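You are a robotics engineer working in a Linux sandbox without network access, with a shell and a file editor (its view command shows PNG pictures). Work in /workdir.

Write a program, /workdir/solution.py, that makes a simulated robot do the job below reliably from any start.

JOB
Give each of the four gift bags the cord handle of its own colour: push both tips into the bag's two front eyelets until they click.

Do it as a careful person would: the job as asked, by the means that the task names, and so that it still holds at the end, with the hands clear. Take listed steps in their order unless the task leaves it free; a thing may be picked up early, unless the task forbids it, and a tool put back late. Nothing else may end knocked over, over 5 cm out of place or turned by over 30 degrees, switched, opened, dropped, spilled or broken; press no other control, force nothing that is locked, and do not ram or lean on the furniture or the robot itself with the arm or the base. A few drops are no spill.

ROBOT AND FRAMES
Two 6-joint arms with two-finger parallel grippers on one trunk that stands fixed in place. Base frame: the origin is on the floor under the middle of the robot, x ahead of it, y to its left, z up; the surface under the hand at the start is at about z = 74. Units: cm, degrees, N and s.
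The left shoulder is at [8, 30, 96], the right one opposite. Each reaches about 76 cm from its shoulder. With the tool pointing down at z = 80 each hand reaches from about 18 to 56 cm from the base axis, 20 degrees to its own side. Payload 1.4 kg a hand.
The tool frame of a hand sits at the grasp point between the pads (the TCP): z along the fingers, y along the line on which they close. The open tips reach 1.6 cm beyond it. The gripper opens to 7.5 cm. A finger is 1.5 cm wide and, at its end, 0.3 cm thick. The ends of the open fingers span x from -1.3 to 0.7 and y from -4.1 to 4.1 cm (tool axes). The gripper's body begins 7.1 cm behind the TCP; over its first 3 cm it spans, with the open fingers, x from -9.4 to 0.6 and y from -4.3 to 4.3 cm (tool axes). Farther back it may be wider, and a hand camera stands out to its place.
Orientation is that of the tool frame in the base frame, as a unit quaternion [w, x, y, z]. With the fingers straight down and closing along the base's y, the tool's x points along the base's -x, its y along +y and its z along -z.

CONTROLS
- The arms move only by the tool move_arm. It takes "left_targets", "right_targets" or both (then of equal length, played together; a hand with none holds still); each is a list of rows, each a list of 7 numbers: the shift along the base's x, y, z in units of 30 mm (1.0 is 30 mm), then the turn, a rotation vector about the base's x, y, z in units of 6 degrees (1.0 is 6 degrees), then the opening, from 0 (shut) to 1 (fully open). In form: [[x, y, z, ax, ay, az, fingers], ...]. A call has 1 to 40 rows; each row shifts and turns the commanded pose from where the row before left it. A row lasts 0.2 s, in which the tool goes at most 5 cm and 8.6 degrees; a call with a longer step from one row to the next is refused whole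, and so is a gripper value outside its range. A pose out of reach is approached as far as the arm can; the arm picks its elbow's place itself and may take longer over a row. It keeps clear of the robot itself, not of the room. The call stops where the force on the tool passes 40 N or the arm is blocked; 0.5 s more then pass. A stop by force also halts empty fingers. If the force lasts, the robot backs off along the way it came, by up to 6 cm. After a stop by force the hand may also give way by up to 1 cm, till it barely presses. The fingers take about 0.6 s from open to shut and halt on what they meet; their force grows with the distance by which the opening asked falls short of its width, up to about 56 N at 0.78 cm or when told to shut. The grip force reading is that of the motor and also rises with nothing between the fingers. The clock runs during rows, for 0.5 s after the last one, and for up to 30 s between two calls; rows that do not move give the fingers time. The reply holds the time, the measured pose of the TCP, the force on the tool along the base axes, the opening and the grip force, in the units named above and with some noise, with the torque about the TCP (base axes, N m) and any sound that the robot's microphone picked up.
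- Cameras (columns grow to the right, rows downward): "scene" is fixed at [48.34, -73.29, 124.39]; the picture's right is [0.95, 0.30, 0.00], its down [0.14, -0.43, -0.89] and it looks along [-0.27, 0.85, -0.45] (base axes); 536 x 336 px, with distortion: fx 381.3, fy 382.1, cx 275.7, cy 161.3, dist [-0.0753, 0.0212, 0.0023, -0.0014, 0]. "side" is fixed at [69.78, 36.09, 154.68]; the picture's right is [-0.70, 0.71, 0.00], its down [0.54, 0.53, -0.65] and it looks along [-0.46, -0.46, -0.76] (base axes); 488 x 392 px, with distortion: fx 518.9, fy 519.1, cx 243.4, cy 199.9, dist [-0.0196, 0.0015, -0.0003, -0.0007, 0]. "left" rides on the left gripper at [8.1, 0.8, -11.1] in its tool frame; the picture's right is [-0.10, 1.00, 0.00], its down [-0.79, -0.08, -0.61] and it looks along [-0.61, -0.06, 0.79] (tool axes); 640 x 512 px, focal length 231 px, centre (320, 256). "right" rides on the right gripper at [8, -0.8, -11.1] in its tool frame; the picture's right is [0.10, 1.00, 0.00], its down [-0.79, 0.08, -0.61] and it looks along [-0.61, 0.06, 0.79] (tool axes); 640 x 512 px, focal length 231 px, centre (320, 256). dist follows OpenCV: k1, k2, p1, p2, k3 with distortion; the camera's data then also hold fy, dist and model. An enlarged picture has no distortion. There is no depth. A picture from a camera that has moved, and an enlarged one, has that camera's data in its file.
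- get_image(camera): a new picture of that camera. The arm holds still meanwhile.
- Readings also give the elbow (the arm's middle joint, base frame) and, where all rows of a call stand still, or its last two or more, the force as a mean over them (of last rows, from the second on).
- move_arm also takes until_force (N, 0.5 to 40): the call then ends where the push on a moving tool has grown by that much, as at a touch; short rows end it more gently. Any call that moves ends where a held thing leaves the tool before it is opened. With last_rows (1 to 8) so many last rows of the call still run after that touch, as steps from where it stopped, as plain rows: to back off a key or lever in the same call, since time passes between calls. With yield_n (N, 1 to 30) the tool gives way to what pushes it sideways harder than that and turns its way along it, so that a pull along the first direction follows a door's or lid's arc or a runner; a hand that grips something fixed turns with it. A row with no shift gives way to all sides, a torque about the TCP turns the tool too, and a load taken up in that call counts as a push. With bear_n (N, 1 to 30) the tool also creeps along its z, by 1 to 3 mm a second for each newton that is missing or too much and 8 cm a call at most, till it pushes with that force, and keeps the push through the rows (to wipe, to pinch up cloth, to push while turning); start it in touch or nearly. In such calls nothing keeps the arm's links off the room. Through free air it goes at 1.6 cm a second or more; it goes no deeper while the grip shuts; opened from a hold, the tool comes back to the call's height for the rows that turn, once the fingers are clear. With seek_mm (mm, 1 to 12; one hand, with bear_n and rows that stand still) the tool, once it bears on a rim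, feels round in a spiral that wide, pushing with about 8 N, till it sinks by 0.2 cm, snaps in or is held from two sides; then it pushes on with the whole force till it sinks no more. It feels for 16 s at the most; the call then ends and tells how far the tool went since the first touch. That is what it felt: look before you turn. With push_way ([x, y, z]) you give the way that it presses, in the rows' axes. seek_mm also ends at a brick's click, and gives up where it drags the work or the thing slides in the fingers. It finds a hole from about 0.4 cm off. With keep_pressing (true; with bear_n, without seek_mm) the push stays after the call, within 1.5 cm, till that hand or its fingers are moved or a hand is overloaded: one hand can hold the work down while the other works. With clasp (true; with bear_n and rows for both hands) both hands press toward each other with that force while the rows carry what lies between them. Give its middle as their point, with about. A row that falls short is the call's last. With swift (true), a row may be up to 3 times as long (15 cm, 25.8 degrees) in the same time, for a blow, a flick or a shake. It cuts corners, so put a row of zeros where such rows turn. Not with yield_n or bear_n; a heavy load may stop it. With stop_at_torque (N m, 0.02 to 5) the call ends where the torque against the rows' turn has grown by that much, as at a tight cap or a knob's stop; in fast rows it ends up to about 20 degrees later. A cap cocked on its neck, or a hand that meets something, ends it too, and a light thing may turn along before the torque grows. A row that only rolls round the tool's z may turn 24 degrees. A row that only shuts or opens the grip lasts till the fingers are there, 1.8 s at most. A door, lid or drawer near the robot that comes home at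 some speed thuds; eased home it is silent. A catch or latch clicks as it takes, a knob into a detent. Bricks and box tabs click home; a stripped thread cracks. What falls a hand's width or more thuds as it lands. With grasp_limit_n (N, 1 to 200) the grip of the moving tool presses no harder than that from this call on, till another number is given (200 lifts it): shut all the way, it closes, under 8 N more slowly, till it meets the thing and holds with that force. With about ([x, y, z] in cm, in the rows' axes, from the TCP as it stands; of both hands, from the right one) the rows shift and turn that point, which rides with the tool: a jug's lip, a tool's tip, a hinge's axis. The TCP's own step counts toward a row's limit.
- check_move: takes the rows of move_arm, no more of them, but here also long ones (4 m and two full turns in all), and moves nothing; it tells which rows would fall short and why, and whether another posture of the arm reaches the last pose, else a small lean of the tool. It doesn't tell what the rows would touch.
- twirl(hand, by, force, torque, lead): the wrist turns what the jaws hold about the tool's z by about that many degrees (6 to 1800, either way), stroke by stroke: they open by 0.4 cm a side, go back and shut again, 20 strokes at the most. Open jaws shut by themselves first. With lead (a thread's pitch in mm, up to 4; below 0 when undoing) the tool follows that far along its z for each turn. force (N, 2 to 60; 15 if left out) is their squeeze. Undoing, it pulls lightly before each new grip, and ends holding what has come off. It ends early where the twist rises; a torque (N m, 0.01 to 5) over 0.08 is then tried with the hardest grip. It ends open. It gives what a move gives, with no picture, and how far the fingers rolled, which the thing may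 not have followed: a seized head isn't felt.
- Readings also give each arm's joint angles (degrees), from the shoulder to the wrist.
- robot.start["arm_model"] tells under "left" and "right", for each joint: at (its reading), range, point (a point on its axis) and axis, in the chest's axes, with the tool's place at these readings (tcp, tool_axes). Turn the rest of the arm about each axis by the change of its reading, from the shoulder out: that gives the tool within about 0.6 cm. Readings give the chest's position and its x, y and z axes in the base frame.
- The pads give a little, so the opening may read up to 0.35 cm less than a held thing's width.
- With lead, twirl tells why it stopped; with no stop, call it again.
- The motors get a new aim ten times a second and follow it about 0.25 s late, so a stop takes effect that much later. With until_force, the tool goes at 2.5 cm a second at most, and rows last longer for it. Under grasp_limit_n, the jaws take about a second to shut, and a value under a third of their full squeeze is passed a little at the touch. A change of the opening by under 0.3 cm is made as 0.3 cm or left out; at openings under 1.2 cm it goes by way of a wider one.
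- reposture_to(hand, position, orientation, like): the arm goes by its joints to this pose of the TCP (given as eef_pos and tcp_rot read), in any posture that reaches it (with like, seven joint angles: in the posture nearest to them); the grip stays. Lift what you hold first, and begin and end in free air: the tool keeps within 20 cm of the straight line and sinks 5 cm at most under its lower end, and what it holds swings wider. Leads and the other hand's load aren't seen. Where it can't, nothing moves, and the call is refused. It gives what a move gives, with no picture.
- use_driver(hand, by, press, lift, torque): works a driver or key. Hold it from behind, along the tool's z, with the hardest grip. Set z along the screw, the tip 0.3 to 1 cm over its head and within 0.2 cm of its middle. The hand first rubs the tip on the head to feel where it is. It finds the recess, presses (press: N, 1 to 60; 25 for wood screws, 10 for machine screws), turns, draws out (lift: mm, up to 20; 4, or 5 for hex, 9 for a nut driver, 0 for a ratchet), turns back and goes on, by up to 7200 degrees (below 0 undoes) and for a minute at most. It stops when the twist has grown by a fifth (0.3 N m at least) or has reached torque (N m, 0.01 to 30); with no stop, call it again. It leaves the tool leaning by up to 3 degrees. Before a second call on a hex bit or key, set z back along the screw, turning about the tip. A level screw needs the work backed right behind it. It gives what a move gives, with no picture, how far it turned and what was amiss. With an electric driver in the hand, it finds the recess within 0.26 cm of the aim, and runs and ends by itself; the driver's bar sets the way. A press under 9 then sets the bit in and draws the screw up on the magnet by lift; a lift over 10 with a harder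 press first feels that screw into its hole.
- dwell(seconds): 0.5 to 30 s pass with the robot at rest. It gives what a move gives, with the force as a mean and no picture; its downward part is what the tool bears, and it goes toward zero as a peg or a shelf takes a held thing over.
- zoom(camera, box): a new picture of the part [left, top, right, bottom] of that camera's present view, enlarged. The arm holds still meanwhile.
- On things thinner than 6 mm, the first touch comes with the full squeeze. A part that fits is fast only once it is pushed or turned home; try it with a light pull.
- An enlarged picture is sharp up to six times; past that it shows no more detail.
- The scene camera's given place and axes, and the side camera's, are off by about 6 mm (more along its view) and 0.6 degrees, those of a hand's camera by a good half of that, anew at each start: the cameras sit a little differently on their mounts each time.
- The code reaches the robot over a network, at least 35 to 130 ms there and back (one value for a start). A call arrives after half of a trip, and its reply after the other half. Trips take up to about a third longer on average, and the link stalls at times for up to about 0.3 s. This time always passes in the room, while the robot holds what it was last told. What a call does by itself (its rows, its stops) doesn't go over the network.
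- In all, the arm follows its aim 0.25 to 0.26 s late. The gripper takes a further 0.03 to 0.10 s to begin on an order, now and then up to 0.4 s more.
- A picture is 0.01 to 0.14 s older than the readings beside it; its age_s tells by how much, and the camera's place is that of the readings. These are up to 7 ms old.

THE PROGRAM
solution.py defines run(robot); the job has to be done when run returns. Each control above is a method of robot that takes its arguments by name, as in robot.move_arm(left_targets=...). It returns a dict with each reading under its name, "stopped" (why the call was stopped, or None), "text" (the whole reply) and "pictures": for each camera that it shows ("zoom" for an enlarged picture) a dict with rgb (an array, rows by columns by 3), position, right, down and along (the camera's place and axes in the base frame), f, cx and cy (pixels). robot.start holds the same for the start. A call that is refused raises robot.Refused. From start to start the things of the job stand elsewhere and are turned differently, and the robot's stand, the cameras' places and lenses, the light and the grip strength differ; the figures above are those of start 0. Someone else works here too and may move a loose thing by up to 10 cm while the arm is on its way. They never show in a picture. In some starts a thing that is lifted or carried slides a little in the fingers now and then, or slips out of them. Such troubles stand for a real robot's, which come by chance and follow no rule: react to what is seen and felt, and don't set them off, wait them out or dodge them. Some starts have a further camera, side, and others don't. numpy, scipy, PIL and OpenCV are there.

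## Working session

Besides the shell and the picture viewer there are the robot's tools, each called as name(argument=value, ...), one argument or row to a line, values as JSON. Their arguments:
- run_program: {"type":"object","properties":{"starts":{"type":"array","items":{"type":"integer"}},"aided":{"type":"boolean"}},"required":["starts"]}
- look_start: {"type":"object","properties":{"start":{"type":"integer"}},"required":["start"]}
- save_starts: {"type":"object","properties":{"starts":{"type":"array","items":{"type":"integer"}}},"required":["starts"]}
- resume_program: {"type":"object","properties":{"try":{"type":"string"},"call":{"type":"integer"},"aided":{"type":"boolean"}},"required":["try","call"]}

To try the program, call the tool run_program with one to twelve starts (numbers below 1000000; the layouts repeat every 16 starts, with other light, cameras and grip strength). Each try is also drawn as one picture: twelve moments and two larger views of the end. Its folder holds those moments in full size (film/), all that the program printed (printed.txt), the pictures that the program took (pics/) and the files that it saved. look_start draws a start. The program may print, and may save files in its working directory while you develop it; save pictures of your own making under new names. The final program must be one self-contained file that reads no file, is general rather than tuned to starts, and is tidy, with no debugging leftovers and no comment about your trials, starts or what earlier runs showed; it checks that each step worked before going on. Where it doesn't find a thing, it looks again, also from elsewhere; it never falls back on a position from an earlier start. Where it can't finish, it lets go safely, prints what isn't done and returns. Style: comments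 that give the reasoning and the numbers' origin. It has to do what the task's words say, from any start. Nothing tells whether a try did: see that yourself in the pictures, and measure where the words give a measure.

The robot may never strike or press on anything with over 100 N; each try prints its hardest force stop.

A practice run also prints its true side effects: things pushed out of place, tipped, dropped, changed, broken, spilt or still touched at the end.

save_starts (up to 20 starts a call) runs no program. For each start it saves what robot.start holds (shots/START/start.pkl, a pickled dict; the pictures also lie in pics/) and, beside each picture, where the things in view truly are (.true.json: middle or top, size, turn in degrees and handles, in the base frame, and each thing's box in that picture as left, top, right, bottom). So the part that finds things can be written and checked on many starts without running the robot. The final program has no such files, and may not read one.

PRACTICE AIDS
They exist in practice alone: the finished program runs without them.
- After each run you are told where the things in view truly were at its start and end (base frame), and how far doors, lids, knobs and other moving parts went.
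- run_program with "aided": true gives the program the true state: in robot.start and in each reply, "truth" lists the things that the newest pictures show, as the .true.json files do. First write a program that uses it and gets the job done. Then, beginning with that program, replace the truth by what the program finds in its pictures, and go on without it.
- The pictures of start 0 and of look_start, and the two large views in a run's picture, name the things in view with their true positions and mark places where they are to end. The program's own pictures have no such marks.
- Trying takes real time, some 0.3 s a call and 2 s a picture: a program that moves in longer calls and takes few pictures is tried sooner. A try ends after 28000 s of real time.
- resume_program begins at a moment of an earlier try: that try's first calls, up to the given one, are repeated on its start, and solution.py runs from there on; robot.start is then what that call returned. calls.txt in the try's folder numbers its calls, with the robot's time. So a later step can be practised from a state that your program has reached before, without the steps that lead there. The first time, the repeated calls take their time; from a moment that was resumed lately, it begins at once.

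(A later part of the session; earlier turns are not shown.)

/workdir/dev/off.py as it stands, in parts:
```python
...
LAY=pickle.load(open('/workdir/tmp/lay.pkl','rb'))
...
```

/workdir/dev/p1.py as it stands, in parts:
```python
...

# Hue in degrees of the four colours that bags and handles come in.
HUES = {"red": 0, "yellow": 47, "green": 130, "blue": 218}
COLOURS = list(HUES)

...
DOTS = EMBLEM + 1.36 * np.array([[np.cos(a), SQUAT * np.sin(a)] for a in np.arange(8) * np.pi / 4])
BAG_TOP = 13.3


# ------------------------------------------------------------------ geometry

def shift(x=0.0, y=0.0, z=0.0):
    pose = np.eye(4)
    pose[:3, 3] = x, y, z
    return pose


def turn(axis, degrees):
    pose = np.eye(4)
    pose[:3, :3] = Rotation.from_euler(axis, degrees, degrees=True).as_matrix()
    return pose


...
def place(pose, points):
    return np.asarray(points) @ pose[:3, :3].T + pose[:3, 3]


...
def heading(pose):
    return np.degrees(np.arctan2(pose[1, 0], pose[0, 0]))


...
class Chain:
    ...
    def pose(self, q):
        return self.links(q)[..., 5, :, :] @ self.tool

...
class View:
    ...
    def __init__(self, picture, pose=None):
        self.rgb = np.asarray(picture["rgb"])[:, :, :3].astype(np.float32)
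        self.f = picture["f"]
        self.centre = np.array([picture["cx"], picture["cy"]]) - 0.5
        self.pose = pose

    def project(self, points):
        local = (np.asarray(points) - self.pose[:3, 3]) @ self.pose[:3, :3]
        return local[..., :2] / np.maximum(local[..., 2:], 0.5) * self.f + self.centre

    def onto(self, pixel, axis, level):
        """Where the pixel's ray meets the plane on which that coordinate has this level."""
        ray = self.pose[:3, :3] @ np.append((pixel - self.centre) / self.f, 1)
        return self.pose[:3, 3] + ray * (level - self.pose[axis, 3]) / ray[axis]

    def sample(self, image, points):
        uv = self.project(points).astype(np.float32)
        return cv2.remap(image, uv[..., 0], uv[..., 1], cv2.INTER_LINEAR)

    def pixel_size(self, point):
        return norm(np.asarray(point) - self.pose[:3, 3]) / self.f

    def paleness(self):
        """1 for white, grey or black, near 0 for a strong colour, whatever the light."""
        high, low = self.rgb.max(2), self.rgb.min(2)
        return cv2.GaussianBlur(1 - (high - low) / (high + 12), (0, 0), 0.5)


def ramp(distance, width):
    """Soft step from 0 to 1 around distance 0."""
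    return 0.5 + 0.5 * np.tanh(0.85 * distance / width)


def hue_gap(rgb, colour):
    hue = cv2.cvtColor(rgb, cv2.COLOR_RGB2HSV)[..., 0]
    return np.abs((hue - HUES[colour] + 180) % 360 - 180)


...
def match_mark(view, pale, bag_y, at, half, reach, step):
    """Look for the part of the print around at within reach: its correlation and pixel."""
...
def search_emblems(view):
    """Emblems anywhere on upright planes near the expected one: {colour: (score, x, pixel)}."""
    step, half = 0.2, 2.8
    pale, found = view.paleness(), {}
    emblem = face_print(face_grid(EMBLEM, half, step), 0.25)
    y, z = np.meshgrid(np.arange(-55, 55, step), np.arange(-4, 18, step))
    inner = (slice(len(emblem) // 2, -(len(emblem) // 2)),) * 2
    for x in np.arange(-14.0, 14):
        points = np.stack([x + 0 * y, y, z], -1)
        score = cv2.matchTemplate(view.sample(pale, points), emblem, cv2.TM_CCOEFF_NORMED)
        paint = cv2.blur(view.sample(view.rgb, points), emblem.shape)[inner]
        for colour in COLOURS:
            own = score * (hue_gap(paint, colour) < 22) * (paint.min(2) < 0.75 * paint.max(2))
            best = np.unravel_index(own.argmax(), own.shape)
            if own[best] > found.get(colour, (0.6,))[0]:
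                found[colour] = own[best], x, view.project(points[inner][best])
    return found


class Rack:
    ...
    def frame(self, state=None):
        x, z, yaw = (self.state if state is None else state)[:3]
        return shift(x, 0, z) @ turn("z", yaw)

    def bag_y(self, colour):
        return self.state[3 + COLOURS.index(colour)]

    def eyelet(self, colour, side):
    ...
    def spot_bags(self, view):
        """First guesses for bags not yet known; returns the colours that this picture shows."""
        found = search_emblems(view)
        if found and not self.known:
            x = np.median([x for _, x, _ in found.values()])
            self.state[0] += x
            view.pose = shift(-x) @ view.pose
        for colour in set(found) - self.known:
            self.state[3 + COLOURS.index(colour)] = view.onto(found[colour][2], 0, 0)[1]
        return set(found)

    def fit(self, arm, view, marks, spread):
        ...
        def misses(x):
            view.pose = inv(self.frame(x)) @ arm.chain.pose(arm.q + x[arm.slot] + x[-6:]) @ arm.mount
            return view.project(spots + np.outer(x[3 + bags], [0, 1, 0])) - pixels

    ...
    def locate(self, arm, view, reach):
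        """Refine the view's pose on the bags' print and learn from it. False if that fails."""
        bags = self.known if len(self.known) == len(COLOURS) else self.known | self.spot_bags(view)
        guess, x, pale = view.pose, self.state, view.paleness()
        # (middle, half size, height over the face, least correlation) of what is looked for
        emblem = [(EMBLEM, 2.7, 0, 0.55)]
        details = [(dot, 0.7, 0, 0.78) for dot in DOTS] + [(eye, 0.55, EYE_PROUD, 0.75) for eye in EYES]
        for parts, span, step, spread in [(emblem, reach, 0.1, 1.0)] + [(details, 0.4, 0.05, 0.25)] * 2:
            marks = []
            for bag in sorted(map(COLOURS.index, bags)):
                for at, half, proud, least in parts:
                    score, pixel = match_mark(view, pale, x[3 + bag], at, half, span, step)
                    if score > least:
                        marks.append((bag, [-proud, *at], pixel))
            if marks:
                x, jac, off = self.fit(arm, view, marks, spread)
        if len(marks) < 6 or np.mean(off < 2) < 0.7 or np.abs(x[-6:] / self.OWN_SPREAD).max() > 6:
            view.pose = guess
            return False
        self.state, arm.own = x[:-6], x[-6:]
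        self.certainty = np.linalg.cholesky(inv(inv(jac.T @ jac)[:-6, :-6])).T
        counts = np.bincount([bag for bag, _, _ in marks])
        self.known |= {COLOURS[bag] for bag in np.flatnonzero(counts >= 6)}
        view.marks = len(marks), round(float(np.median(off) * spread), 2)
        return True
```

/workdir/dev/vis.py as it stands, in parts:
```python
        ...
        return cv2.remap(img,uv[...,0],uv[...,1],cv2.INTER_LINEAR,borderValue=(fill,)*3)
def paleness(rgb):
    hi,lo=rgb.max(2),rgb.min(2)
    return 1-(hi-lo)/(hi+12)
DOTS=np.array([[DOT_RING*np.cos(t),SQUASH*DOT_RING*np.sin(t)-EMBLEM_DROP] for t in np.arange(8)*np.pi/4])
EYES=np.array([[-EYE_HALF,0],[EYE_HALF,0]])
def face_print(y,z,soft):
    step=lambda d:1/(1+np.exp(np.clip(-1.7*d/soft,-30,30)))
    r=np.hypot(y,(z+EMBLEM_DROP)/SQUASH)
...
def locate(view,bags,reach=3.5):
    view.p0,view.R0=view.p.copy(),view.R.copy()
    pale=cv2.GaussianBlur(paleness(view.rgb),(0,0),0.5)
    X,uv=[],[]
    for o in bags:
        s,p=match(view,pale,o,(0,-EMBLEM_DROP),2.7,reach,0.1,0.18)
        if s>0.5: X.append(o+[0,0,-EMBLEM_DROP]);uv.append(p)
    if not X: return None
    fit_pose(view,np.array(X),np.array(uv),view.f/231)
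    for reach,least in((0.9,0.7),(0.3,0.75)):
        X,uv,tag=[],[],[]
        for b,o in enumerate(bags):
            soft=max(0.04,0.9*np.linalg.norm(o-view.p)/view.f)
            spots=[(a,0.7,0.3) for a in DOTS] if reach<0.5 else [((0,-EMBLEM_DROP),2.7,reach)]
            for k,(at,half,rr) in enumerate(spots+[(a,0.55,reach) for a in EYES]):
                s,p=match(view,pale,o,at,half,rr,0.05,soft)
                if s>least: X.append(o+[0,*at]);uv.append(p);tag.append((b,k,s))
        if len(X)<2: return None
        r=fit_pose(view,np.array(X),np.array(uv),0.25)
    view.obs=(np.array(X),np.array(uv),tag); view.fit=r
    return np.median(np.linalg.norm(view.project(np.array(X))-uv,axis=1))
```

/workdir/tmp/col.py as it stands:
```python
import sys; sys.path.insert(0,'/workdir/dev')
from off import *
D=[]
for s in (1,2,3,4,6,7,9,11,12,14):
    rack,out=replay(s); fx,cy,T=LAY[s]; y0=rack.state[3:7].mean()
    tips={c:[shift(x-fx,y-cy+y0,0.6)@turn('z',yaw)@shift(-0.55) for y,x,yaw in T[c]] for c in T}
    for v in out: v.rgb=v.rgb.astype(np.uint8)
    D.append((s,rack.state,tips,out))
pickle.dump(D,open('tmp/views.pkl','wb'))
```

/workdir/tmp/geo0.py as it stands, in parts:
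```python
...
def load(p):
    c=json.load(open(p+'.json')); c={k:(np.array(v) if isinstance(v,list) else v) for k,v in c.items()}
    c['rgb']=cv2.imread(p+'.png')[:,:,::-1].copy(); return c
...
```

View /workdir/tmp/a.png

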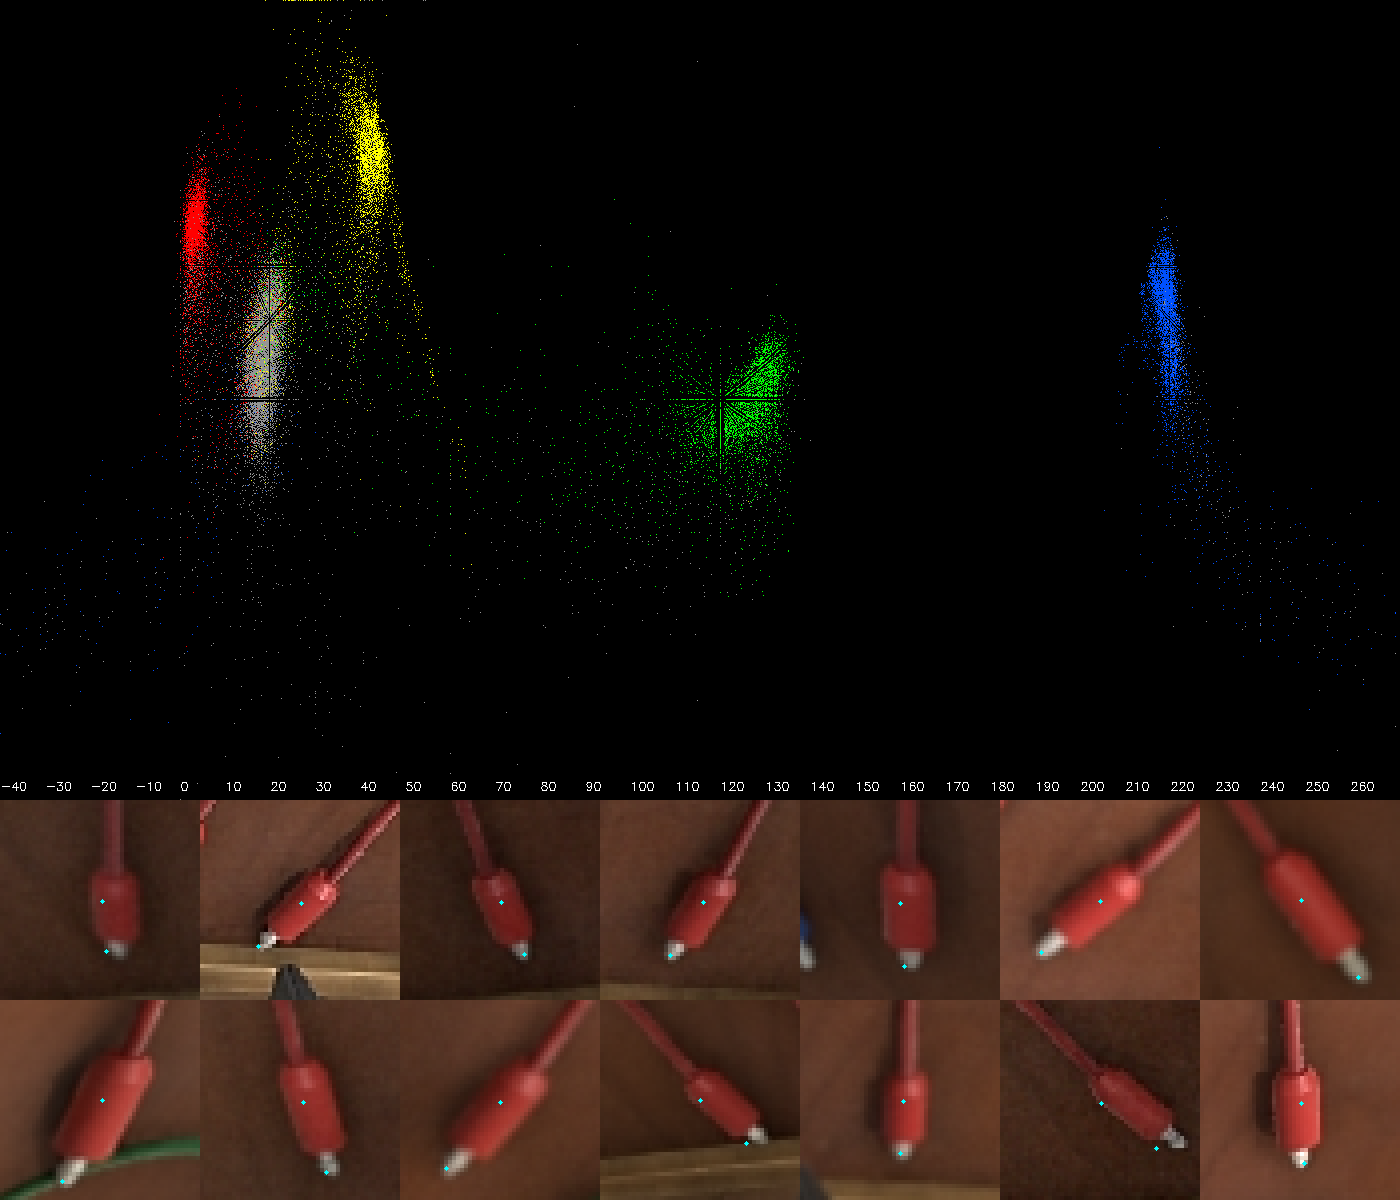

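```bash
cd /workdir && python3 - <<'E'
s=open('dev/p1.py').read()
s=s.replace('''# Hue in degrees of the four colours that bags and handles come in.
HUES = {"red": 0, "yellow": 47, "green": 130, "blue": 218}
''','''# Middle and half width of each colour's range of hue. The table's wood has 17,
# so the ranges of red (2) and yellow (40) end half way to that.
HUES = {"red": (-10, 19.5), "yellow": (46, 17), "green": (120, 48), "blue": (220, 45)}
''')
s=s.replace('''def hue_gap(rgb, colour):
    hue = cv2.cvtColor(rgb, cv2.COLOR_RGB2HSV)[..., 0]
    return np.abs((hue - HUES[colour] + 180) % 360 - 180)
''','''def tint(rgb, colour):
    """Per pixel, from 0 to 1: how surely it has this colour."""
    middle, half = HUES[colour]
    gap = np.abs((cv2.cvtColor(rgb, cv2.COLOR_RGB2HSV)[..., 0] - middle + 180) % 360 - 180)
    return ramp(half - gap, 2.5) * ramp(0.72 - paleness(rgb), 0.05)
''')
s=s.replace('''
    def paleness(self):
        """1 for white, grey or black, near 0 for a strong colour, whatever the light."""
        high, low = self.rgb.max(2), self.rgb.min(2)
        return cv2.GaussianBlur(1 - (high - low) / (high + 12), (0, 0), 0.5)
''','''

def paleness(rgb):
    """1 for white, grey or black, near 0 for a strong colour, whatever the light."""
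    high, low = rgb.max(2), rgb.min(2)
    return 1 - (high - low) / (high + 12)
''')
s=s.replace('''        self.rgb = np.asarray(picture["rgb"])[:, :, :3].astype(np.float32)
''','''        self.rgb = cv2.GaussianBlur(np.asarray(picture["rgb"])[:, :, :3].astype(np.float32), (0, 0), 0.5)
''')
s=s.replace("view.paleness()","paleness(view.rgb)")
s=s.replace("own = score * (hue_gap(paint, colour) < 22) * (paint.min(2) < 0.75 * paint.max(2))","own = score * (tint(paint, colour) > 0.5)")
s=s.replace('''        x, z, yaw = (self.state if state is None else state)[:3]
        return shift(x, 0, z) @ turn("z", yaw)

    def bag_y(self, colour):
        return self.state[3 + COLOURS.index(colour)]
''','''        state = self.state if state is None else state
        return shift(state[0], 0, state[1]) @ turn("z", state[2]) @ shift(y=state[3:7].mean())

    def bag_y(self, colour):
        return self.state[3 + COLOURS.index(colour)] - self.state[3:7].mean()
''')
a=s.index("        found = search_emblems(view)\n        if found and not"); b=s.index("        return set(found)")
s=s[:a]+'''        found, camera = search_emblems(view), self.frame() @ view.pose
        if found and not self.known:
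            self.state[0] += np.median([x for _, x, _ in found.values()])
        for colour in set(found) - self.known:
            view.pose = inv(self.frame()) @ camera
            self.state[3 + COLOURS.index(colour)] += view.onto(found[colour][2], 0, 0)[1] - self.bag_y(colour)
        view.pose = inv(self.frame()) @ camera
'''+s[b:]
s=s.replace("np.outer(x[3 + bags], [0, 1, 0])","np.outer(x[3 + bags] - x[3:7].mean(), [0, 1, 0])")
s=s.replace("match_mark(view, pale, x[3 + bag], at","match_mark(view, pale, x[3 + bag] - x[3:7].mean(), at")
s=s.replace('''BAG_TOP = 13.3
''','''BAG_TOP = 13.3
RAIL_FRONT, RAIL_TOP = -3.6, 3.2  # the wooden foot and clamp that hold the bags

# A tip, measured in enlarged pictures: rings (x, radius) of its barrel, which
# ends in a cone toward the cord, and the x of the pin's point.
BARREL_RADIUS, PIN_END = 0.6, 2.2
BARREL = np.array([[x, r * np.cos(a), r * np.sin(a)] for x, r in ((1.2, 0.59), (-0.75, 0.59), (-1.2, 0.3))
                   for a in np.arange(20) * np.pi / 10])
''')
s+='''

# ------------------------------------------------------------------ tips

def lying(x, y, yaw):
    return shift(x, y, BARREL_RADIUS) @ turn("z", yaw)


def outside(view, points, pixels):
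    """How many pixels each of pixels lies outside the outline of a convex body."""
    corners = view.project(points)
    corners = corners[cv2.convexHull(corners.astype(np.float32), returnPoints=False)[:, 0]]
    normals = (np.roll(corners, -1, 0) - corners)[:, ::-1] * [1, -1]
    normals /= norm(normals, axis=1, keepdims=True)
    return (pixels @ normals.T - (corners * normals).sum(1)).max(1)


def fit_barrel(view, own, trust, pose_of, x, spread):
    """Fit the barrel's outline to the tint own. pose_of(x) is its pose; x starts as given
    and is held there with that spread. Returns x and the share of the outline that disagrees."""
    start = np.array(x, float)
    size = view.pixel_size(pose_of(start)[:3, 3])
    stub = np.array([[x, r * np.cos(a), r * np.sin(a)] for x, r in ((-1.2, 0.28), (-2.2, 0.45))
                     for a in np.arange(8) * np.pi / 4])
    for band in (0.6, 0.3, 0.2):  # cm on each side of the outline that count, narrowing as it settles
        corners = view.project(place(pose_of(x), BARREL))
        low = np.maximum(corners.min(0) - band / size, 0).astype(int)
        high = np.minimum(corners.max(0) + band / size + 1, own.shape[::-1]).astype(int)
        stride = max(1, int(band / size / 5))
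        pixels = np.mgrid[low[0]:high[0]:stride, low[1]:high[1]:stride].reshape(2, -1).T
        if len(pixels) < 30:
            return x, 1.0
        gap = outside(view, place(pose_of(x), BARREL), pixels)
        cord = (gap > -0.05 / size) & (outside(view, place(pose_of(x), stub), pixels) < 0)
        pixels = pixels[(np.abs(gap) < band / size) & ~cord]
        seen, weight = own[pixels[:, 1], pixels[:, 0]], trust[pixels[:, 1], pixels[:, 0]]
        if weight.sum() < 20:
            return x, 1.0

        def wrong(x, blur=max(0.7, band / size / 4)):
            return (ramp(-outside(view, place(pose_of(x), BARREL), pixels), blur) - seen) * weight

        gain = 60 / np.sqrt(len(pixels))  # the outline counts as much, however many pixels it has
        x = least_squares(lambda x: np.r_[gain * wrong(x), (x - start) / spread], x, method="lm", xtol=1e-4).x
    return x, np.sum(np.abs(wrong(x)) > 0.5) / weight.sum()


def tints(view, colour):
    """The colour's tint, and how far each pixel can be trusted: another handle may hide this one."""
    others = np.max([tint(view.rgb, other) for other in COLOURS if other != colour], 0)
    return tint(view.rgb, colour), 1 - others


def fit_lying(view, own, trust, x):
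    """The pose of a tip lying near x = (x, y, yaw), pin end told from cord end, or None."""
    x, wrong = fit_barrel(view, own, trust, lambda x: lying(*x), x, [2, 2, 90])
    axis = np.array([[[s * d, 0, 0] for d in (1.65, 1.8, 1.95, 2.1)] for s in (1, -1)])
    ends = place(lying(*x), axis)
    front, back = (view.sample(own, ends) - view.sample(paleness(view.rgb), ends)).mean(1)
    if back < front:
        x, wrong = fit_barrel(view, own, trust, lambda x: lying(*x), x + [0, 0, 180], [2, 2, 90])
    view.note = round(float(wrong), 2), round(float(abs(back - front)), 2)
    return lying(*x) if wrong < 0.2 and abs(back - front) > 0.3 else None


def find_tips(view, colour, points):
    """Tips of this colour that lie on a grid of points (0.1 cm apart, nan where not in view)."""
    own, trust = tints(view, colour)
    top = np.nan_to_num(view.sample(own, np.nan_to_num(points)) + 0 * points[..., 0]).astype(np.float32)
    # A disc as wide as the barrel is filled by it, and by well under two thirds by a cord.
    disc = cv2.getStructuringElement(cv2.MORPH_ELLIPSE, (13, 13)).astype(np.float32)
    filled = cv2.filter2D(top, -1, disc / disc.sum())
    tips = []
    for _ in range(8):
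        row, col = np.unravel_index(filled.argmax(), filled.shape)
        if filled[row, col] < 0.62:
            break
        near = norm(points[..., :2] - points[row, col, :2], axis=-1) < 1.7
        core = points[near & (filled > 0.85 * filled[row, col])][:, :2]
        filled[near] = 0
        middle = core.mean(0)
        yaws = np.arange(0, 180, 30)
        costs = [fit_cost(view, own, trust, lying(*middle, yaw)) for yaw in yaws]
        tip = fit_lying(view, own, trust, [*middle, yaws[np.argmin(costs)]])
        view.notes.append((colour, middle, view.note, tip is not None))
        if tip is not None and all(norm(tip[:3, 3] - other[:3, 3]) > 1 for other in tips):
            tips.append(tip)
    return tips


def fit_cost(view, own, trust, tip):
    line = np.linspace(-1, 1, 7)
    rows = place(tip, [[[x, y, 0] for x in line] for y in (0, -1, 1)])
    on, right, left = view.sample(own, rows).mean(1)
    return (left + right) / 2 - on
'''
open('dev/p1.py','w').write(s)
E
python3 tmp/col.py; cat > tmp/tips.py <<'E'
import sys; sys.path.insert(0,'/workdir/dev')
from off import *
D=pickle.load(open('tmp/views.pkl','rb'))
x,y=np.meshgrid(np.arange(-28,RAIL_FRONT,.1),np.arange(-42,42,.1)); G=np.stack([x,y,0*x+.6],-1)
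E={};t0=time.time();n=0
for s,st,_,out in D:
    fx,cy,T=LAY[s]
    tips={c:[lying(x-fx,y-cy,yaw)@shift(-0.55) for y,x,yaw in T[c]] for c in T}
    for k,v in enumerate(out):
        v.rgb=v.rgb.astype(np.float32); v.notes=[]
        def vis(P,m=0):
            uv=v.project(P); d=P-v.pose[:3,3]
            return (uv[...,0]>m)&(uv[...,0]<640-m)&(uv[...,1]>m)&(uv[...,1]<(212 if v.f<300 else 500)-m)&(norm(d[...,:2],axis=-1)<-d[...,2]*(1.2 if k%8<4 else 3))
        P=np.where(vis(G)[...,None],G,np.nan); n+=1
        kind=['rack','rack','table','table','hover','zoom','hover','zoom'][k%8]
        for c in T:
            F=find_tips(v,c,P)
            for t in tips[c]:
                e=[f for f in F if norm(f[:3,3]-t[:3,3])<1.5]
                if e:
                    d=inv(t)@e[0]; E.setdefault((kind,c),[]).append([d[0,3],d[1,3],heading(d)])
                    if abs(heading(d))>12 or norm(d[:2,3])>.45: print('off',s,k,kind,c,d[:2,3],heading(d),v.project(t[:3,3]))
                elif vis(place(t,[[-2.5,0,0],[2.5,0,0],[0,1,0],[0,-1,0]]),3).all(): print('miss',s,k,kind,c,t[:2,3],[a[1:] for a in v.notes if a[0]==c])
            for f in F:
                if min(norm(f[:3,3]-t[:3,3]) for t in tips[c])>1.5: print('false',s,k,kind,c,f[:2,3],[a[1:] for a in v.notes if a[0]==c])
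for k in sorted(E): e=np.array(E[k]); print(k,len(e),np.median(e,0),np.std(e,0))
print((time.time()-t0)/n)
E
python3 tmp/tips.py 2>&1 | cut -c1-250
```

```text
off 1 0 rack green [ 0.49 -0.53] -0.6093482466718874 [190.55 106.15]
miss 1 0 rack green [-7.55  9.76] [(array([-7.97, -0.78]), (0.06, 1.21), True), (array([-7.47,  4.16]), (0.14, 1.12), True), (array([-9.44, -0.55]), (0.07, 1.21), True)]
false 1 0 rack green [-8.14 -0.74] [(array([-7.97, -0.78]), (0.06, 1.21), True), (array([-7.47,  4.16]), (0.14, 1.12), True), (array([-9.44, -0.55]), (0.07, 1.21), True)]
miss 1 1 rack red [-4.7  -7.77] [(array([-4.66, -7.74]), (0.24, 1.02), False), (array([ -6.98, -12.18]), (0.12, 1.24), True), (array([-13.73,  -4.53]), (0.09, 0.25), False), (array([-7.07, -6.6 ]), (0.23, 0.34), False), (array([ -9.34, -11.02]), (0.4
miss 1 2 table yellow [-15.66  11.99] [(array([-15.63,  11.98]), (0.4, 1.55), False), (array([-18.35,  16.13]), (0.4, 1.49), False), (array([-14.67,  12.73]), (0.42, 1.59), False), (array([-19.49,  15.26]), (0.42, 1.5), False)]
miss 1 2 table yellow [-18.46  16.09] [(array([-15.63,  11.98]), (0.4, 1.55), False), (array([-18.35,  16.13]), (0.4, 1.49), False), (array([-14.67,  12.73]), (0.42, 1.59), False), (array([-19.49,  15.26]), (0.42, 1.5), False)]
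miss 1 3 table yellow [-15.66  11.99] [(array([-15.68,  12.01]), (0.43, 1.6), False), (array([-18.41,  16.18]), (0.42, 1.61), False), (array([-16.83,  11.21]), (0.32, 0.93), False), (array([-18.84,  10.01]), (0.19, 0.0), False), (array([-21.52,   8.2
miss 1 3 table yellow [-18.46  16.09] [(array([-15.68,  12.01]), (0.43, 1.6), False), (array([-18.41,  16.18]), (0.42, 1.61), False), (array([-16.83,  11.21]), (0.32, 0.93), False), (array([-18.84,  10.01]), (0.19, 0.0), False), (array([-21.52,   8.2
off 1 4 hover green [0.37 0.03] 179.8513056580512 [174.02 201.07]
off 1 4 hover green [ 0.45 -0.03] -179.03031287900825 [231.11 211.  ]
miss 1 4 hover yellow [-15.66  11.99] [(array([-18.38,  16.18]), (0.3, 0.64), False), (array([-15.81,  11.93]), (0.3, 0.73), False), (array([-14.64,  12.56]), (0.31, 0.74), False), (array([-18.  ,  10.49]), (0.24, 0.44), False), (array([-20.16,  14.9
miss 1 4 hover yellow [-18.46  16.09] [(array([-18.38,  16.18]), (0.3, 0.64), False), (array([-15.81,  11.93]), (0.3, 0.73), False), (array([-14.64,  12.56]), (0.31, 0.74), False), (array([-18.  ,  10.49]), (0.24, 0.44), False), (array([-20.16,  14.9
false 1 7 zoom red [ -6.05 -13.54] [(array([-4.6 , -7.83]), (0.03, 1.43), True), (array([-3.7 , -8.45]), (0.03, 1.44), True), (array([ -5.72, -12.58]), (0.1, 0.52), True)]
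miss 1 10 table yellow [-15.66  11.99] [(array([-15.56,  12.06]), (0.28, 1.37), False), (array([-18.33,  16.2 ]), (0.3, 1.42), False), (array([-16.67,  11.25]), (0.3, 1.3), False), (array([-17.29,  17.01]), (0.23, 1.53), False)]
miss 1 10 table yellow [-18.46  16.09] [(array([-15.56,  12.06]), (0.28, 1.37), False), (array([-18.33,  16.2 ]), (0.3, 1.42), False), (array([-16.67,  11.25]), (0.3, 1.3), False), (array([-17.29,  17.01]), (0.23, 1.53), False)]
miss 1 12 hover blue [-10.2  -22.42] [(array([-11.94, -17.75]), (0.03, 0.04), False), (array([-10.05, -22.37]), (0.06, 0.11), False), (array([ -8.87, -21.83]), (0.06, 0.11), False), (array([-13.15, -18.46]), (0.03, 0.05), False)]
miss 1 12 hover blue [-12.2  -17.92] [(array([-11.94, -17.75]), (0.03, 0.04), False), (array([-10.05, -22.37]), (0.06, 0.11), False), (array([ -8.87, -21.83]), (0.06, 0.11), False), (array([-13.15, -18.46]), (0.03, 0.05), False)]
miss 1 13 zoom blue [-10.2  -22.42] [(array([-10.02, -22.36]), (0.06, 0.12), False), (array([-11.31, -22.96]), (0.06, 0.12), False), (array([-11.17, -17.69]), (0.0, 0.61), True)]
off 1 13 zoom blue [0.37 0.02] -178.64616545870953 [651.6  284.09]
miss 1 14 hover green [-8.05  4.76] [(array([-7.32,  9.7 ]), (0.02, 0.02), False), (array([-7.95,  4.77]), (0.06, 0.06), False), (array([-6.02,  9.72]), (0.02, 0.02), False), (array([-6.62,  4.66]), (0.06, 0.06), False)]
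miss 1 14 hover green [-7.55  9.76] [(array([-7.32,  9.7 ]), (0.02, 0.02), False), (array([-7.95,  4.77]), (0.06, 0.06), False), (array([-6.02,  9.72]), (0.02, 0.02), False), (array([-6.62,  4.66]), (0.06, 0.06), False)]
miss 1 15 zoom green [-8.05  4.76] [(array([-7.78,  4.78]), (0.02, 0.0), False), (array([-6.48,  4.67]), (0.07, 0.0), False), (array([-6.55,  9.62]), (0.01, 0.36), True), (array([-8.22,  9.47]), (0.01, 0.36), True)]
off 1 15 zoom green [ 0.49 -0.01] -178.37325655819512 [629.83 277.79]
miss 2 0 rack yellow [-11.24  17.11] [(array([-10.14,  22.02]), (0.38, 1.49), False), (array([-11.15,  17.12]), (0.43, 1.53), False), (array([-8.79, 21.85]), (0.37, 1.51), False)]
miss 2 0 rack yellow [-10.24  22.01] [(array([-10.14,  22.02]), (0.38, 1.49), False), (array([-11.15,  17.12]), (0.43, 1.53), False), (array([-8.79, 21.85]), (0.37, 1.51), False)]
false 2 0 rack red [-14.42  -8.12] [(array([-6.45, -3.  ]), (0.16, 1.36), True), (array([-8.82, -2.76]), (0.16, 1.19), True), (array([-12.55,  -7.22]), (0.11, 0.31), True), (array([-13.78,  -2.27]), (0.44, 0.68), False), (array([-11.07,  -2.38]), (0.
miss 2 1 rack yellow [-11.24  17.11] [(array([-11.19,  17.13]), (0.4, 1.47), False), (array([-10.18,  22.06]), (0.37, 1.46), False), (array([-12.61,  17.34]), (0.35, 1.47), False), (array([-12.47,  22.39]), (0.25, 1.47), False)]
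miss 2 1 rack yellow [-10.24  22.01] [(array([-11.19,  17.13]), (0.4, 1.47), False), (array([-10.18,  22.06]), (0.37, 1.46), False), (array([-12.61,  17.34]), (0.35, 1.47), False), (array([-12.47,  22.39]), (0.25, 1.47), False)]
miss 2 2 table yellow [-11.24  17.11] [(array([-11.11,  17.1 ]), (0.35, 1.46), False), (array([-10.18,  22.05]), (0.28, 1.39), False), (array([-12.31,  17.24]), (0.33, 1.33), False), (array([-12.61,  22.34]), (0.25, 1.41), False), (array([-14.38,  22
miss 2 2 table yellow [-10.24  22.01] [(array([-11.11,  17.1 ]), (0.35, 1.46), False), (array([-10.18,  22.05]), (0.28, 1.39), False), (array([-12.31,  17.24]), (0.33, 1.33), False), (array([-12.61,  22.34]), (0.25, 1.41), False), (array([-14.38,  22
miss 2 3 table yellow [-10.24  22.01] [(array([-11.16,  17.14]), (0.37, 1.34), False), (array([-10.16,  22.04]), (0.35, 1.4), False), (array([-12.83,  17.45]), (0.3, 0.84), False), (array([-12.73,  22.48]), (0.26, 0.98), False), (array([-14.47,  22.7
miss 2 4 hover yellow [-11.24  17.11] [(array([-11.18,  17.14]), (0.23, 0.41), False), (array([-10.14,  22.03]), (0.21, 0.11), False), (array([-9.71, 16.63]), (0.23, 0.48), False), (array([-8.68, 21.71]), (0.21, 0.11), False), (array([-13.42,  17.7 ]
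miss 2 4 hover yellow [-10.24  22.01] [(array([-11.18,  17.14]), (0.23, 0.41), False), (array([-10.14,  22.03]), (0.21, 0.11), False), (array([-9.71, 16.63]), (0.23, 0.48), False), (array([-8.68, 21.71]), (0.21, 0.11), False), (array([-13.42,  17.7 ]
miss 2 6 hover red [-6.25 -3.16] [(array([-6.56, -8.1 ]), (0.08, 0.12), False), (array([-6.18, -3.16]), (0.14, 0.11), False), (array([-4.78, -3.28]), (0.14, 0.11), False), (array([-5.13, -8.4 ]), (0.08, 0.84), True)]
miss 2 7 zoom red [-6.25 -3.16] [(array([-6.25, -3.19]), (0.14, 0.1), False), (array([-4.79, -3.32]), (0.14, 0.1), False)]
miss 2 9 rack yellow [-11.24  17.11] [(array([-11.23,  17.17]), (0.43, 1.5), False), (array([-13.51,  17.44]), (0.4, 1.5), False), (array([-15.21,  17.56]), (0.45, 0.03), False)]
miss 2 10 table yellow [-11.24  17.11] [(array([-11.22,  17.15]), (0.4, 1.4), False), (array([-13.51,  17.45]), (0.25, 1.35), False), (array([-15.71,  17.64]), (0.44, 0.19), False), (array([-17.88,  18.04]), (0.46, 0.03), False), (array([-19.42,  18.
false 2 10 table yellow [-20.93  20.74] [(array([-11.22,  17.15]), (0.4, 1.4), False), (array([-13.51,  17.45]), (0.25, 1.35), False), (array([-15.71,  17.64]), (0.44, 0.19), False), (array([-17.88,  18.04]), (0.46, 0.03), False), (array([-19.42,  18
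miss 2 12 hover blue [ -7.55 -25.42] [(array([-10.14, -21.19]), (0.02, 0.19), False), (array([ -7.4 , -25.33]), (0.08, 0.01), False), (array([ -6.38, -24.56]), (0.08, 0.0), False), (array([-11.36, -22.23]), (0.02, 0.19), False)]
miss 2 12 hover blue [-10.35 -21.32] [(array([-10.14, -21.19]), (0.02, 0.19), False), (array([ -7.4 , -25.33]), (0.08, 0.01), False), (array([ -6.38, -24.56]), (0.08, 0.0), False), (array([-11.36, -22.23]), (0.02, 0.19), False)]
miss 2 13 zoom blue [ -7.55 -25.42] [(array([ -7.41, -25.37]), (0.06, 0.11), False), (array([ -6.35, -24.63]), (0.06, 0.11), False)]
miss 3 0 rack yellow [-15.05  15.6 ] [(array([-14.93,  15.65]), (0.44, 1.42), False), (array([-14.9 ,  20.55]), (0.43, 1.45), False), (array([-16.2,  20.5]), (0.33, 0.81), False), (array([-16.67,  15.63]), (0.36, 0.9), False), (array([-18.43,  20.49]
miss 3 0 rack yellow [-15.05  20.6 ] [(array([-14.93,  15.65]), (0.44, 1.42), False), (array([-14.9 ,  20.55]), (0.43, 1.45), False), (array([-16.2,  20.5]), (0.33, 0.81), False), (array([-16.67,  15.63]), (0.36, 0.9), False), (array([-18.43,  20.49]
miss 3 1 rack yellow [-15.05  15.6 ] [(array([-14.92,  15.6 ]), (0.43, 1.36), False), (array([-14.97,  20.53]), (0.4, 1.37), False), (array([-13.76,  20.72]), (0.34, 1.32), False), (array([-13.66,  15.72]), (0.44, 1.35), False), (array([-17.38,  20.4
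miss 3 1 rack yellow [-15.05  20.6 ] [(array([-14.92,  15.6 ]), (0.43, 1.36), False), (array([-14.97,  20.53]), (0.4, 1.37), False), (array([-13.76,  20.72]), (0.34, 1.32), False), (array([-13.66,  15.72]), (0.44, 1.35), False), (array([-17.38,  20.4
miss 3 2 table yellow [-15.05  15.6 ] [(array([-14.93,  15.63]), (0.4, 1.4), False), (array([-14.98,  20.5 ]), (0.4, 1.43), False), (array([-13.67,  15.8 ]), (0.36, 1.37), False), (array([-17.8 ,  20.33]), (0.33, 1.46), False), (array([-13.59,  20.8 
miss 3 2 table yellow [-15.05  20.6 ] [(array([-14.93,  15.63]), (0.4, 1.4), False), (array([-14.98,  20.5 ]), (0.4, 1.43), False), (array([-13.67,  15.8 ]), (0.36, 1.37), False), (array([-17.8 ,  20.33]), (0.33, 1.46), False), (array([-13.59,  20.8 
miss 3 3 table yellow [-15.05  15.6 ] [(array([-14.95,  15.65]), (0.39, 1.52), False), (array([-14.97,  20.55]), (0.38, 1.5), False), (array([-17.14,  20.5 ]), (0.31, 1.21), False), (array([-17.31,  15.61]), (0.3, 1.14), False)]
miss 3 3 table yellow [-15.05  20.6 ] [(array([-14.95,  15.65]), (0.39, 1.52), False), (array([-14.97,  20.55]), (0.38, 1.5), False), (array([-17.14,  20.5 ]), (0.31, 1.21), False), (array([-17.31,  15.61]), (0.3, 1.14), False)]
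miss 3 4 hover yellow [-15.05  20.6 ] [(array([-14.96,  15.67]), (0.29, 0.07), False), (array([-14.97,  20.58]), (0.21, 0.12), False), (array([-13.38,  20.58]), (0.22, 0.12), False), (array([-13.28,  15.41]), (0.29, 0.04), False), (array([-16.94,  15
off 3 5 zoom yellow [-0.44  0.22] -0.3979025184833261 [ 34.55 347.97]
miss 3 5 zoom yellow [-15.05  20.6 ] [(array([-14.95,  15.79]), (0.01, 0.69), True), (array([-14.8 ,  20.59]), (0.07, 0.02), False), (array([-16.45,  20.57]), (0.07, 0.02), False), (array([-13.49,  15.51]), (0.05, 0.66), True)]
miss 3 6 hover green [-6.72  2.73] [(array([-6.3 ,  2.88]), (0.1, 0.06), False), (array([-7.65,  2.45]), (0.1, 0.06), False)]
miss 3 6 hover red [-8.99 -7.74] [(array([-11.31, -12.14]), (0.06, 0.77), True), (array([-8.83, -7.8 ]), (0.03, 0.13), False), (array([-7.57, -8.46]), (0.03, 0.16), False), (array([-10.17, -12.99]), (0.06, 0.8), True)]
miss 3 9 rack green [-6.72  2.73] [(array([-8.1 ,  7.55]), (0.02, 0.5), True), (array([-6.5 ,  2.84]), (0.08, 0.11), False)]
miss 3 9 rack yellow [-15.05  15.6 ] [(array([-14.94,  15.6 ]), (0.45, 1.34), False), (array([-13.68,  15.94]), (0.46, 1.34), False), (array([-17.86,  15.34]), (0.34, 1.27), False), (array([-21.22,  15.1 ]), (0.47, 0.0), False), (array([-19.35,  15.1
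miss 3 10 table yellow [-15.05  15.6 ] [(array([-14.92,  15.61]), (0.37, 1.42), False), (array([-15.86,  20.05]), (0.31, 1.33), False), (array([-13.68,  15.85]), (0.37, 1.42), False), (array([-18.27,  20.16]), (0.44, 0.08), False), (array([-19.93,  2
miss 3 12 hover blue [-12.15 -20.99] [(array([-11.74, -15.9 ]), (0.0, 0.19), False), (array([-11.99, -20.9 ]), (0.01, 0.01), False), (array([-10.76, -20.9 ]), (0.02, 0.01), False), (array([-10.27, -15.75]), (0.0, 0.19), False)]
miss 3 12 hover blue [-12.05 -15.99] [(array([-11.74, -15.9 ]), (0.0, 0.19), False), (array([-11.99, -20.9 ]), (0.01, 0.01), False), (array([-10.76, -20.9 ]), (0.02, 0.01), False), (array([-10.27, -15.75]), (0.0, 0.19), False)]
miss 3 13 zoom blue [-12.15 -20.99] [(array([-11.95, -20.99]), (0.06, 0.08), False), (array([-13.23, -20.99]), (0.06, 0.08), False), (array([-11.31, -16.13]), (0.02, 0.19), False)]
miss 3 14 hover green [-6.72  2.73] [(array([-7.98,  7.58]), (0.04, 0.17), False), (array([-6.27,  2.93]), (0.06, 0.13), False), (array([-7.5 ,  2.43]), (0.06, 0.13), False), (array([-9.25,  6.93]), (0.04, 0.19), False)]
miss 3 14 hover green [-8.32  7.53] [(array([-7.98,  7.58]), (0.04, 0.17), False), (array([-6.27,  2.93]), (0.06, 0.13), False), (array([-7.5 ,  2.43]), (0.06, 0.13), False), (array([-9.25,  6.93]), (0.04, 0.19), False)]
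off 3 14 hover yellow [0.61 0.97] -74.79301614034495 [658.95 189.7 ]
miss 3 15 zoom green [-6.72  2.73] [(array([-6.07,  2.98]), (0.07, 0.04), False), (array([-7.45,  2.44]), (0.07, 0.04), False)]
miss 4 0 rack yellow [-7.08 18.27] [(array([-4.69, 23.  ]), (0.43, 0.44), False), (array([-6.94, 18.53]), (0.43, 0.57), False), (array([-8.41, 19.29]), (0.36, 0.15), False), (array([-6.96, 24.17]), (0.41, 0.01), False), (array([-8.5 , 24.97]), (0.37,
miss 4 0 rack yellow [-4.58 22.57] [(array([-4.69, 23.  ]), (0.43, 0.44), False), (array([-6.94, 18.53]), (0.43, 0.57), False), (array([-8.41, 19.29]), (0.36, 0.15), False), (array([-6.96, 24.17]), (0.41, 0.01), False), (array([-8.5 , 24.97]), (0.37,
miss 4 1 rack yellow [-7.08 18.27] [(array([-7.1 , 18.42]), (0.44, 1.26), False), (array([-5.83, 17.94]), (0.39, 1.33), False), (array([-9.85, 19.72]), (0.42, 0.01), False), (array([-8.75, 24.68]), (0.45, 0.27), False), (array([-11.11,  25.95]), (0.4
miss 4 2 table yellow [-7.08 18.27] [(array([-7.05, 18.44]), (0.41, 1.26), False), (array([-9.89, 19.74]), (0.41, 0.07), False), (array([-5.78, 17.92]), (0.37, 1.29), False), (array([-13.46,  21.74]), (0.42, 1.09), False), (array([-11.56,  20.54]), (
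miss 4 4 hover yellow [-7.08 18.27] [(array([-6.96, 18.21]), (0.3, 0.37), False), (array([-4.4 , 22.54]), (0.45, 0.0), False), (array([-5.4 , 23.15]), (0.3, 0.01), False), (array([-5.72, 17.21]), (0.3, 0.72), False), (array([-8.73, 19.37]), (0.3, 0.4
miss 4 4 hover yellow [-4.58 22.57] [(array([-6.96, 18.21]), (0.3, 0.37), False), (array([-4.4 , 22.54]), (0.45, 0.0), False), (array([-5.4 , 23.15]), (0.3, 0.01), False), (array([-5.72, 17.21]), (0.3, 0.72), False), (array([-8.73, 19.37]), (0.3, 0.4
  middle = core.mean(0)
numpy/_core/_methods.py:136: RuntimeWarning: invalid value encountered in divide
  ret = um.true_divide(
/workdir/dev/p1.py:331: RuntimeWarning: invalid value encountered in cast
  low = np.maximum(corners.min(0) - band / size, 0).astype(int)
/workdir/dev/p1.py:332: RuntimeWarning: invalid value encountered in cast
  high = np.minimum(corners.max(0) + band / size + 1, own.shape[::-1]).astype(int)

miss 4 5 zoom yellow [-4.58 22.57] [(array([-4.48, 22.6 ]), (0.22, 0.42), False), (array([-5.5 , 23.19]), (0.22, 0.42), False)]
miss 4 6 hover red [-14.53  -0.35] [(array([-13.1 ,  -5.11]), (0.0, 0.42), True), (array([-11.77,  -5.  ]), (0.0, 0.42), True), (array([-14.47,  -0.29]), (0.02, 0.23), False), (array([-13.18,   0.02]), (0.02, 0.23), False)]
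off 4 7 zoom green [-0.36  0.06] -177.80922493508714 [221.63 501.36]
miss 4 12 hover blue [-11.23 -23.54] [(array([ -9.5 , -18.75]), (0.04, 0.24), False), (array([-11.05, -23.45]), (0.05, 0.07), False), (array([ -8.24, -18.97]), (0.04, 0.24), False), (array([ -9.82, -23.77]), (0.06, 0.07), False)]
miss 4 12 hover blue [ -9.73 -18.74] [(array([ -9.5 , -18.75]), (0.04, 0.24), False), (array([-11.05, -23.45]), (0.05, 0.07), False), (array([ -8.24, -18.97]), (0.04, 0.24), False), (array([ -9.82, -23.77]), (0.06, 0.07), False)]
miss 4 13 zoom blue [-11.23 -23.54] [(array([-11.29, -23.48]), (0.07, 0.03), False), (array([-10.12, -23.84]), (0.07, 0.03), False)]
miss 4 14 hover green [-5.34 -3.6 ] [(array([-5.91,  1.37]), (0.03, 0.29), False), (array([-4.97, -3.52]), (0.12, 0.14), False), (array([-7.18,  0.93]), (0.03, 0.29), False), (array([-6.55, -3.87]), (0.12, 0.14), False)]
miss 4 15 zoom green [-5.34 -3.6 ] [(array([-4.85, -3.54]), (0.07, 0.23), False), (array([-6.46, -3.87]), (0.07, 0.23), False)]
miss 6 0 rack green [-6.6   3.12] [(array([-4.41,  7.68]), (0.16, 1.07), True), (array([-6.4 ,  3.09]), (0.22, 1.24), False), (array([-5.42,  8.11]), (0.16, 1.07), True), (array([-7.52,  3.61]), (0.22, 1.23), False)]
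miss 6 2 table yellow [-16.24  15.62] [(array([-16.13,  15.57]), (0.41, 1.45), False), (array([-16.86,  20.43]), (0.44, 1.49), False), (array([-15.68,  20.74]), (0.24, 1.13), False), (array([-14.88,  15.86]), (0.36, 1.62), False), (array([-19.51,  19
miss 6 2 table yellow [-16.94  20.52] [(array([-16.13,  15.57]), (0.41, 1.45), False), (array([-16.86,  20.43]), (0.44, 1.49), False), (array([-15.68,  20.74]), (0.24, 1.13), False), (array([-14.88,  15.86]), (0.36, 1.62), False), (array([-19.51,  19
miss 6 3 table yellow [-16.24  15.62] [(array([-16.15,  15.6 ]), (0.41, 1.53), False), (array([-16.9 ,  20.47]), (0.42, 1.61), False), (array([-15.77,  20.65]), (0.41, 1.61), False), (array([-19.99,  19.99]), (0.04, 1.14), True), (array([-18.89,  15.
miss 6 4 hover yellow [-16.94  20.52] [(array([-16.07,  15.63]), (0.32, 0.56), False), (array([-16.82,  20.5 ]), (0.3, 0.53), False), (array([-17.61,  15.49]), (0.31, 0.32), False), (array([-18.62,  20.23]), (0.27, 0.24), False), (array([-20.  ,  15.
off 6 5 zoom yellow [-0.67  0.2 ] 0.6050228463385098 [ 73.61 338.21]
off 6 5 zoom yellow [-0.7   0.09] 0.07579393176383656 [368.17 294.18]
miss 6 10 table yellow [-16.24  15.62] [(array([-16.14,  15.55]), (0.41, 1.36), False), (array([-16.1 ,  20.24]), (0.03, 0.76), True), (array([-18.72,  15.01]), (0.39, 1.45), False), (array([-20.24,  14.64]), (0.2, 0.45), True)]
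false 6 10 table yellow [-22.09  14.82] [(array([-16.14,  15.55]), (0.41, 1.36), False), (array([-16.1 ,  20.24]), (0.03, 0.76), True), (array([-18.72,  15.01]), (0.39, 1.45), False), (array([-20.24,  14.64]), (0.2, 0.45), True)]
miss 6 12 hover blue [-12.72 -22.68] [(array([-14.11, -17.94]), (0.05, 0.23), False), (array([-12.54, -22.62]), (0.06, 0.08), False), (array([-11.37, -22.21]), (0.06, 0.08), False)]
miss 6 12 hover blue [-14.42 -17.98] [(array([-14.11, -17.94]), (0.05, 0.23), False), (array([-12.54, -22.62]), (0.06, 0.08), False), (array([-11.37, -22.21]), (0.06, 0.08), False)]
miss 6 13 zoom blue [-12.72 -22.68] [(array([-12.49, -22.67]), (0.09, 0.09), False), (array([-14.03, -23.27]), (0.09, 0.09), False)]
miss 7 0 rack yellow [-10.84  16.42] [(array([-7.78, 20.4 ]), (0.4, 1.35), False), (array([-10.72,  16.35]), (0.4, 1.43), False), (array([-6.74, 19.71]), (0.39, 1.39), False)]
miss 7 0 rack yellow [-7.84 20.42] [(array([-7.78, 20.4 ]), (0.4, 1.35), False), (array([-10.72,  16.35]), (0.4, 1.43), False), (array([-6.74, 19.71]), (0.39, 1.39), False)]
miss 7 1 rack yellow [-10.84  16.42] [(array([-10.71,  16.33]), (0.4, 1.48), False), (array([-7.78, 20.41]), (0.36, 1.45), False), (array([-11.69,  17.04]), (0.41, 1.44), False), (array([-6.77, 19.82]), (0.36, 1.42), False), (array([-10.38,  22.08]),
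miss 7 1 rack yellow [-7.84 20.42] [(array([-10.71,  16.33]), (0.4, 1.48), False), (array([-7.78, 20.41]), (0.36, 1.45), False), (array([-11.69,  17.04]), (0.41, 1.44), False), (array([-6.77, 19.82]), (0.36, 1.42), False), (array([-10.38,  22.08]), (
Traceback (most recent call last):
  File "/workdir/tmp/tips.py", line 17, in <module>
    F=find_tips(v,c,P)
  File "/workdir/dev/p1.py", line 388, in find_tips
    tip = fit_lying(view, own, trust, [*middle, yaws[np.argmin(costs)]])
  File "/workdir/dev/p1.py", line 360, in fit_lying
    x, wrong = fit_barrel(view, own, trust, lambda x: lying(*x), x, [2, 2, 90])
               ~~~~~~~~~~^^^^^^^^^^^^^^^^^^^^^^^^^^^^^^^^^^^^^^^^^^^^^^^^^^^^^^
  File "/workdir/dev/p1.py", line 333, in fit_barrel
    stride = max(1, int(band / size / 5))
                    ~~~^^^^^^^^^^^^^^^^^
ValueError: cannot convert float NaN to integer
```

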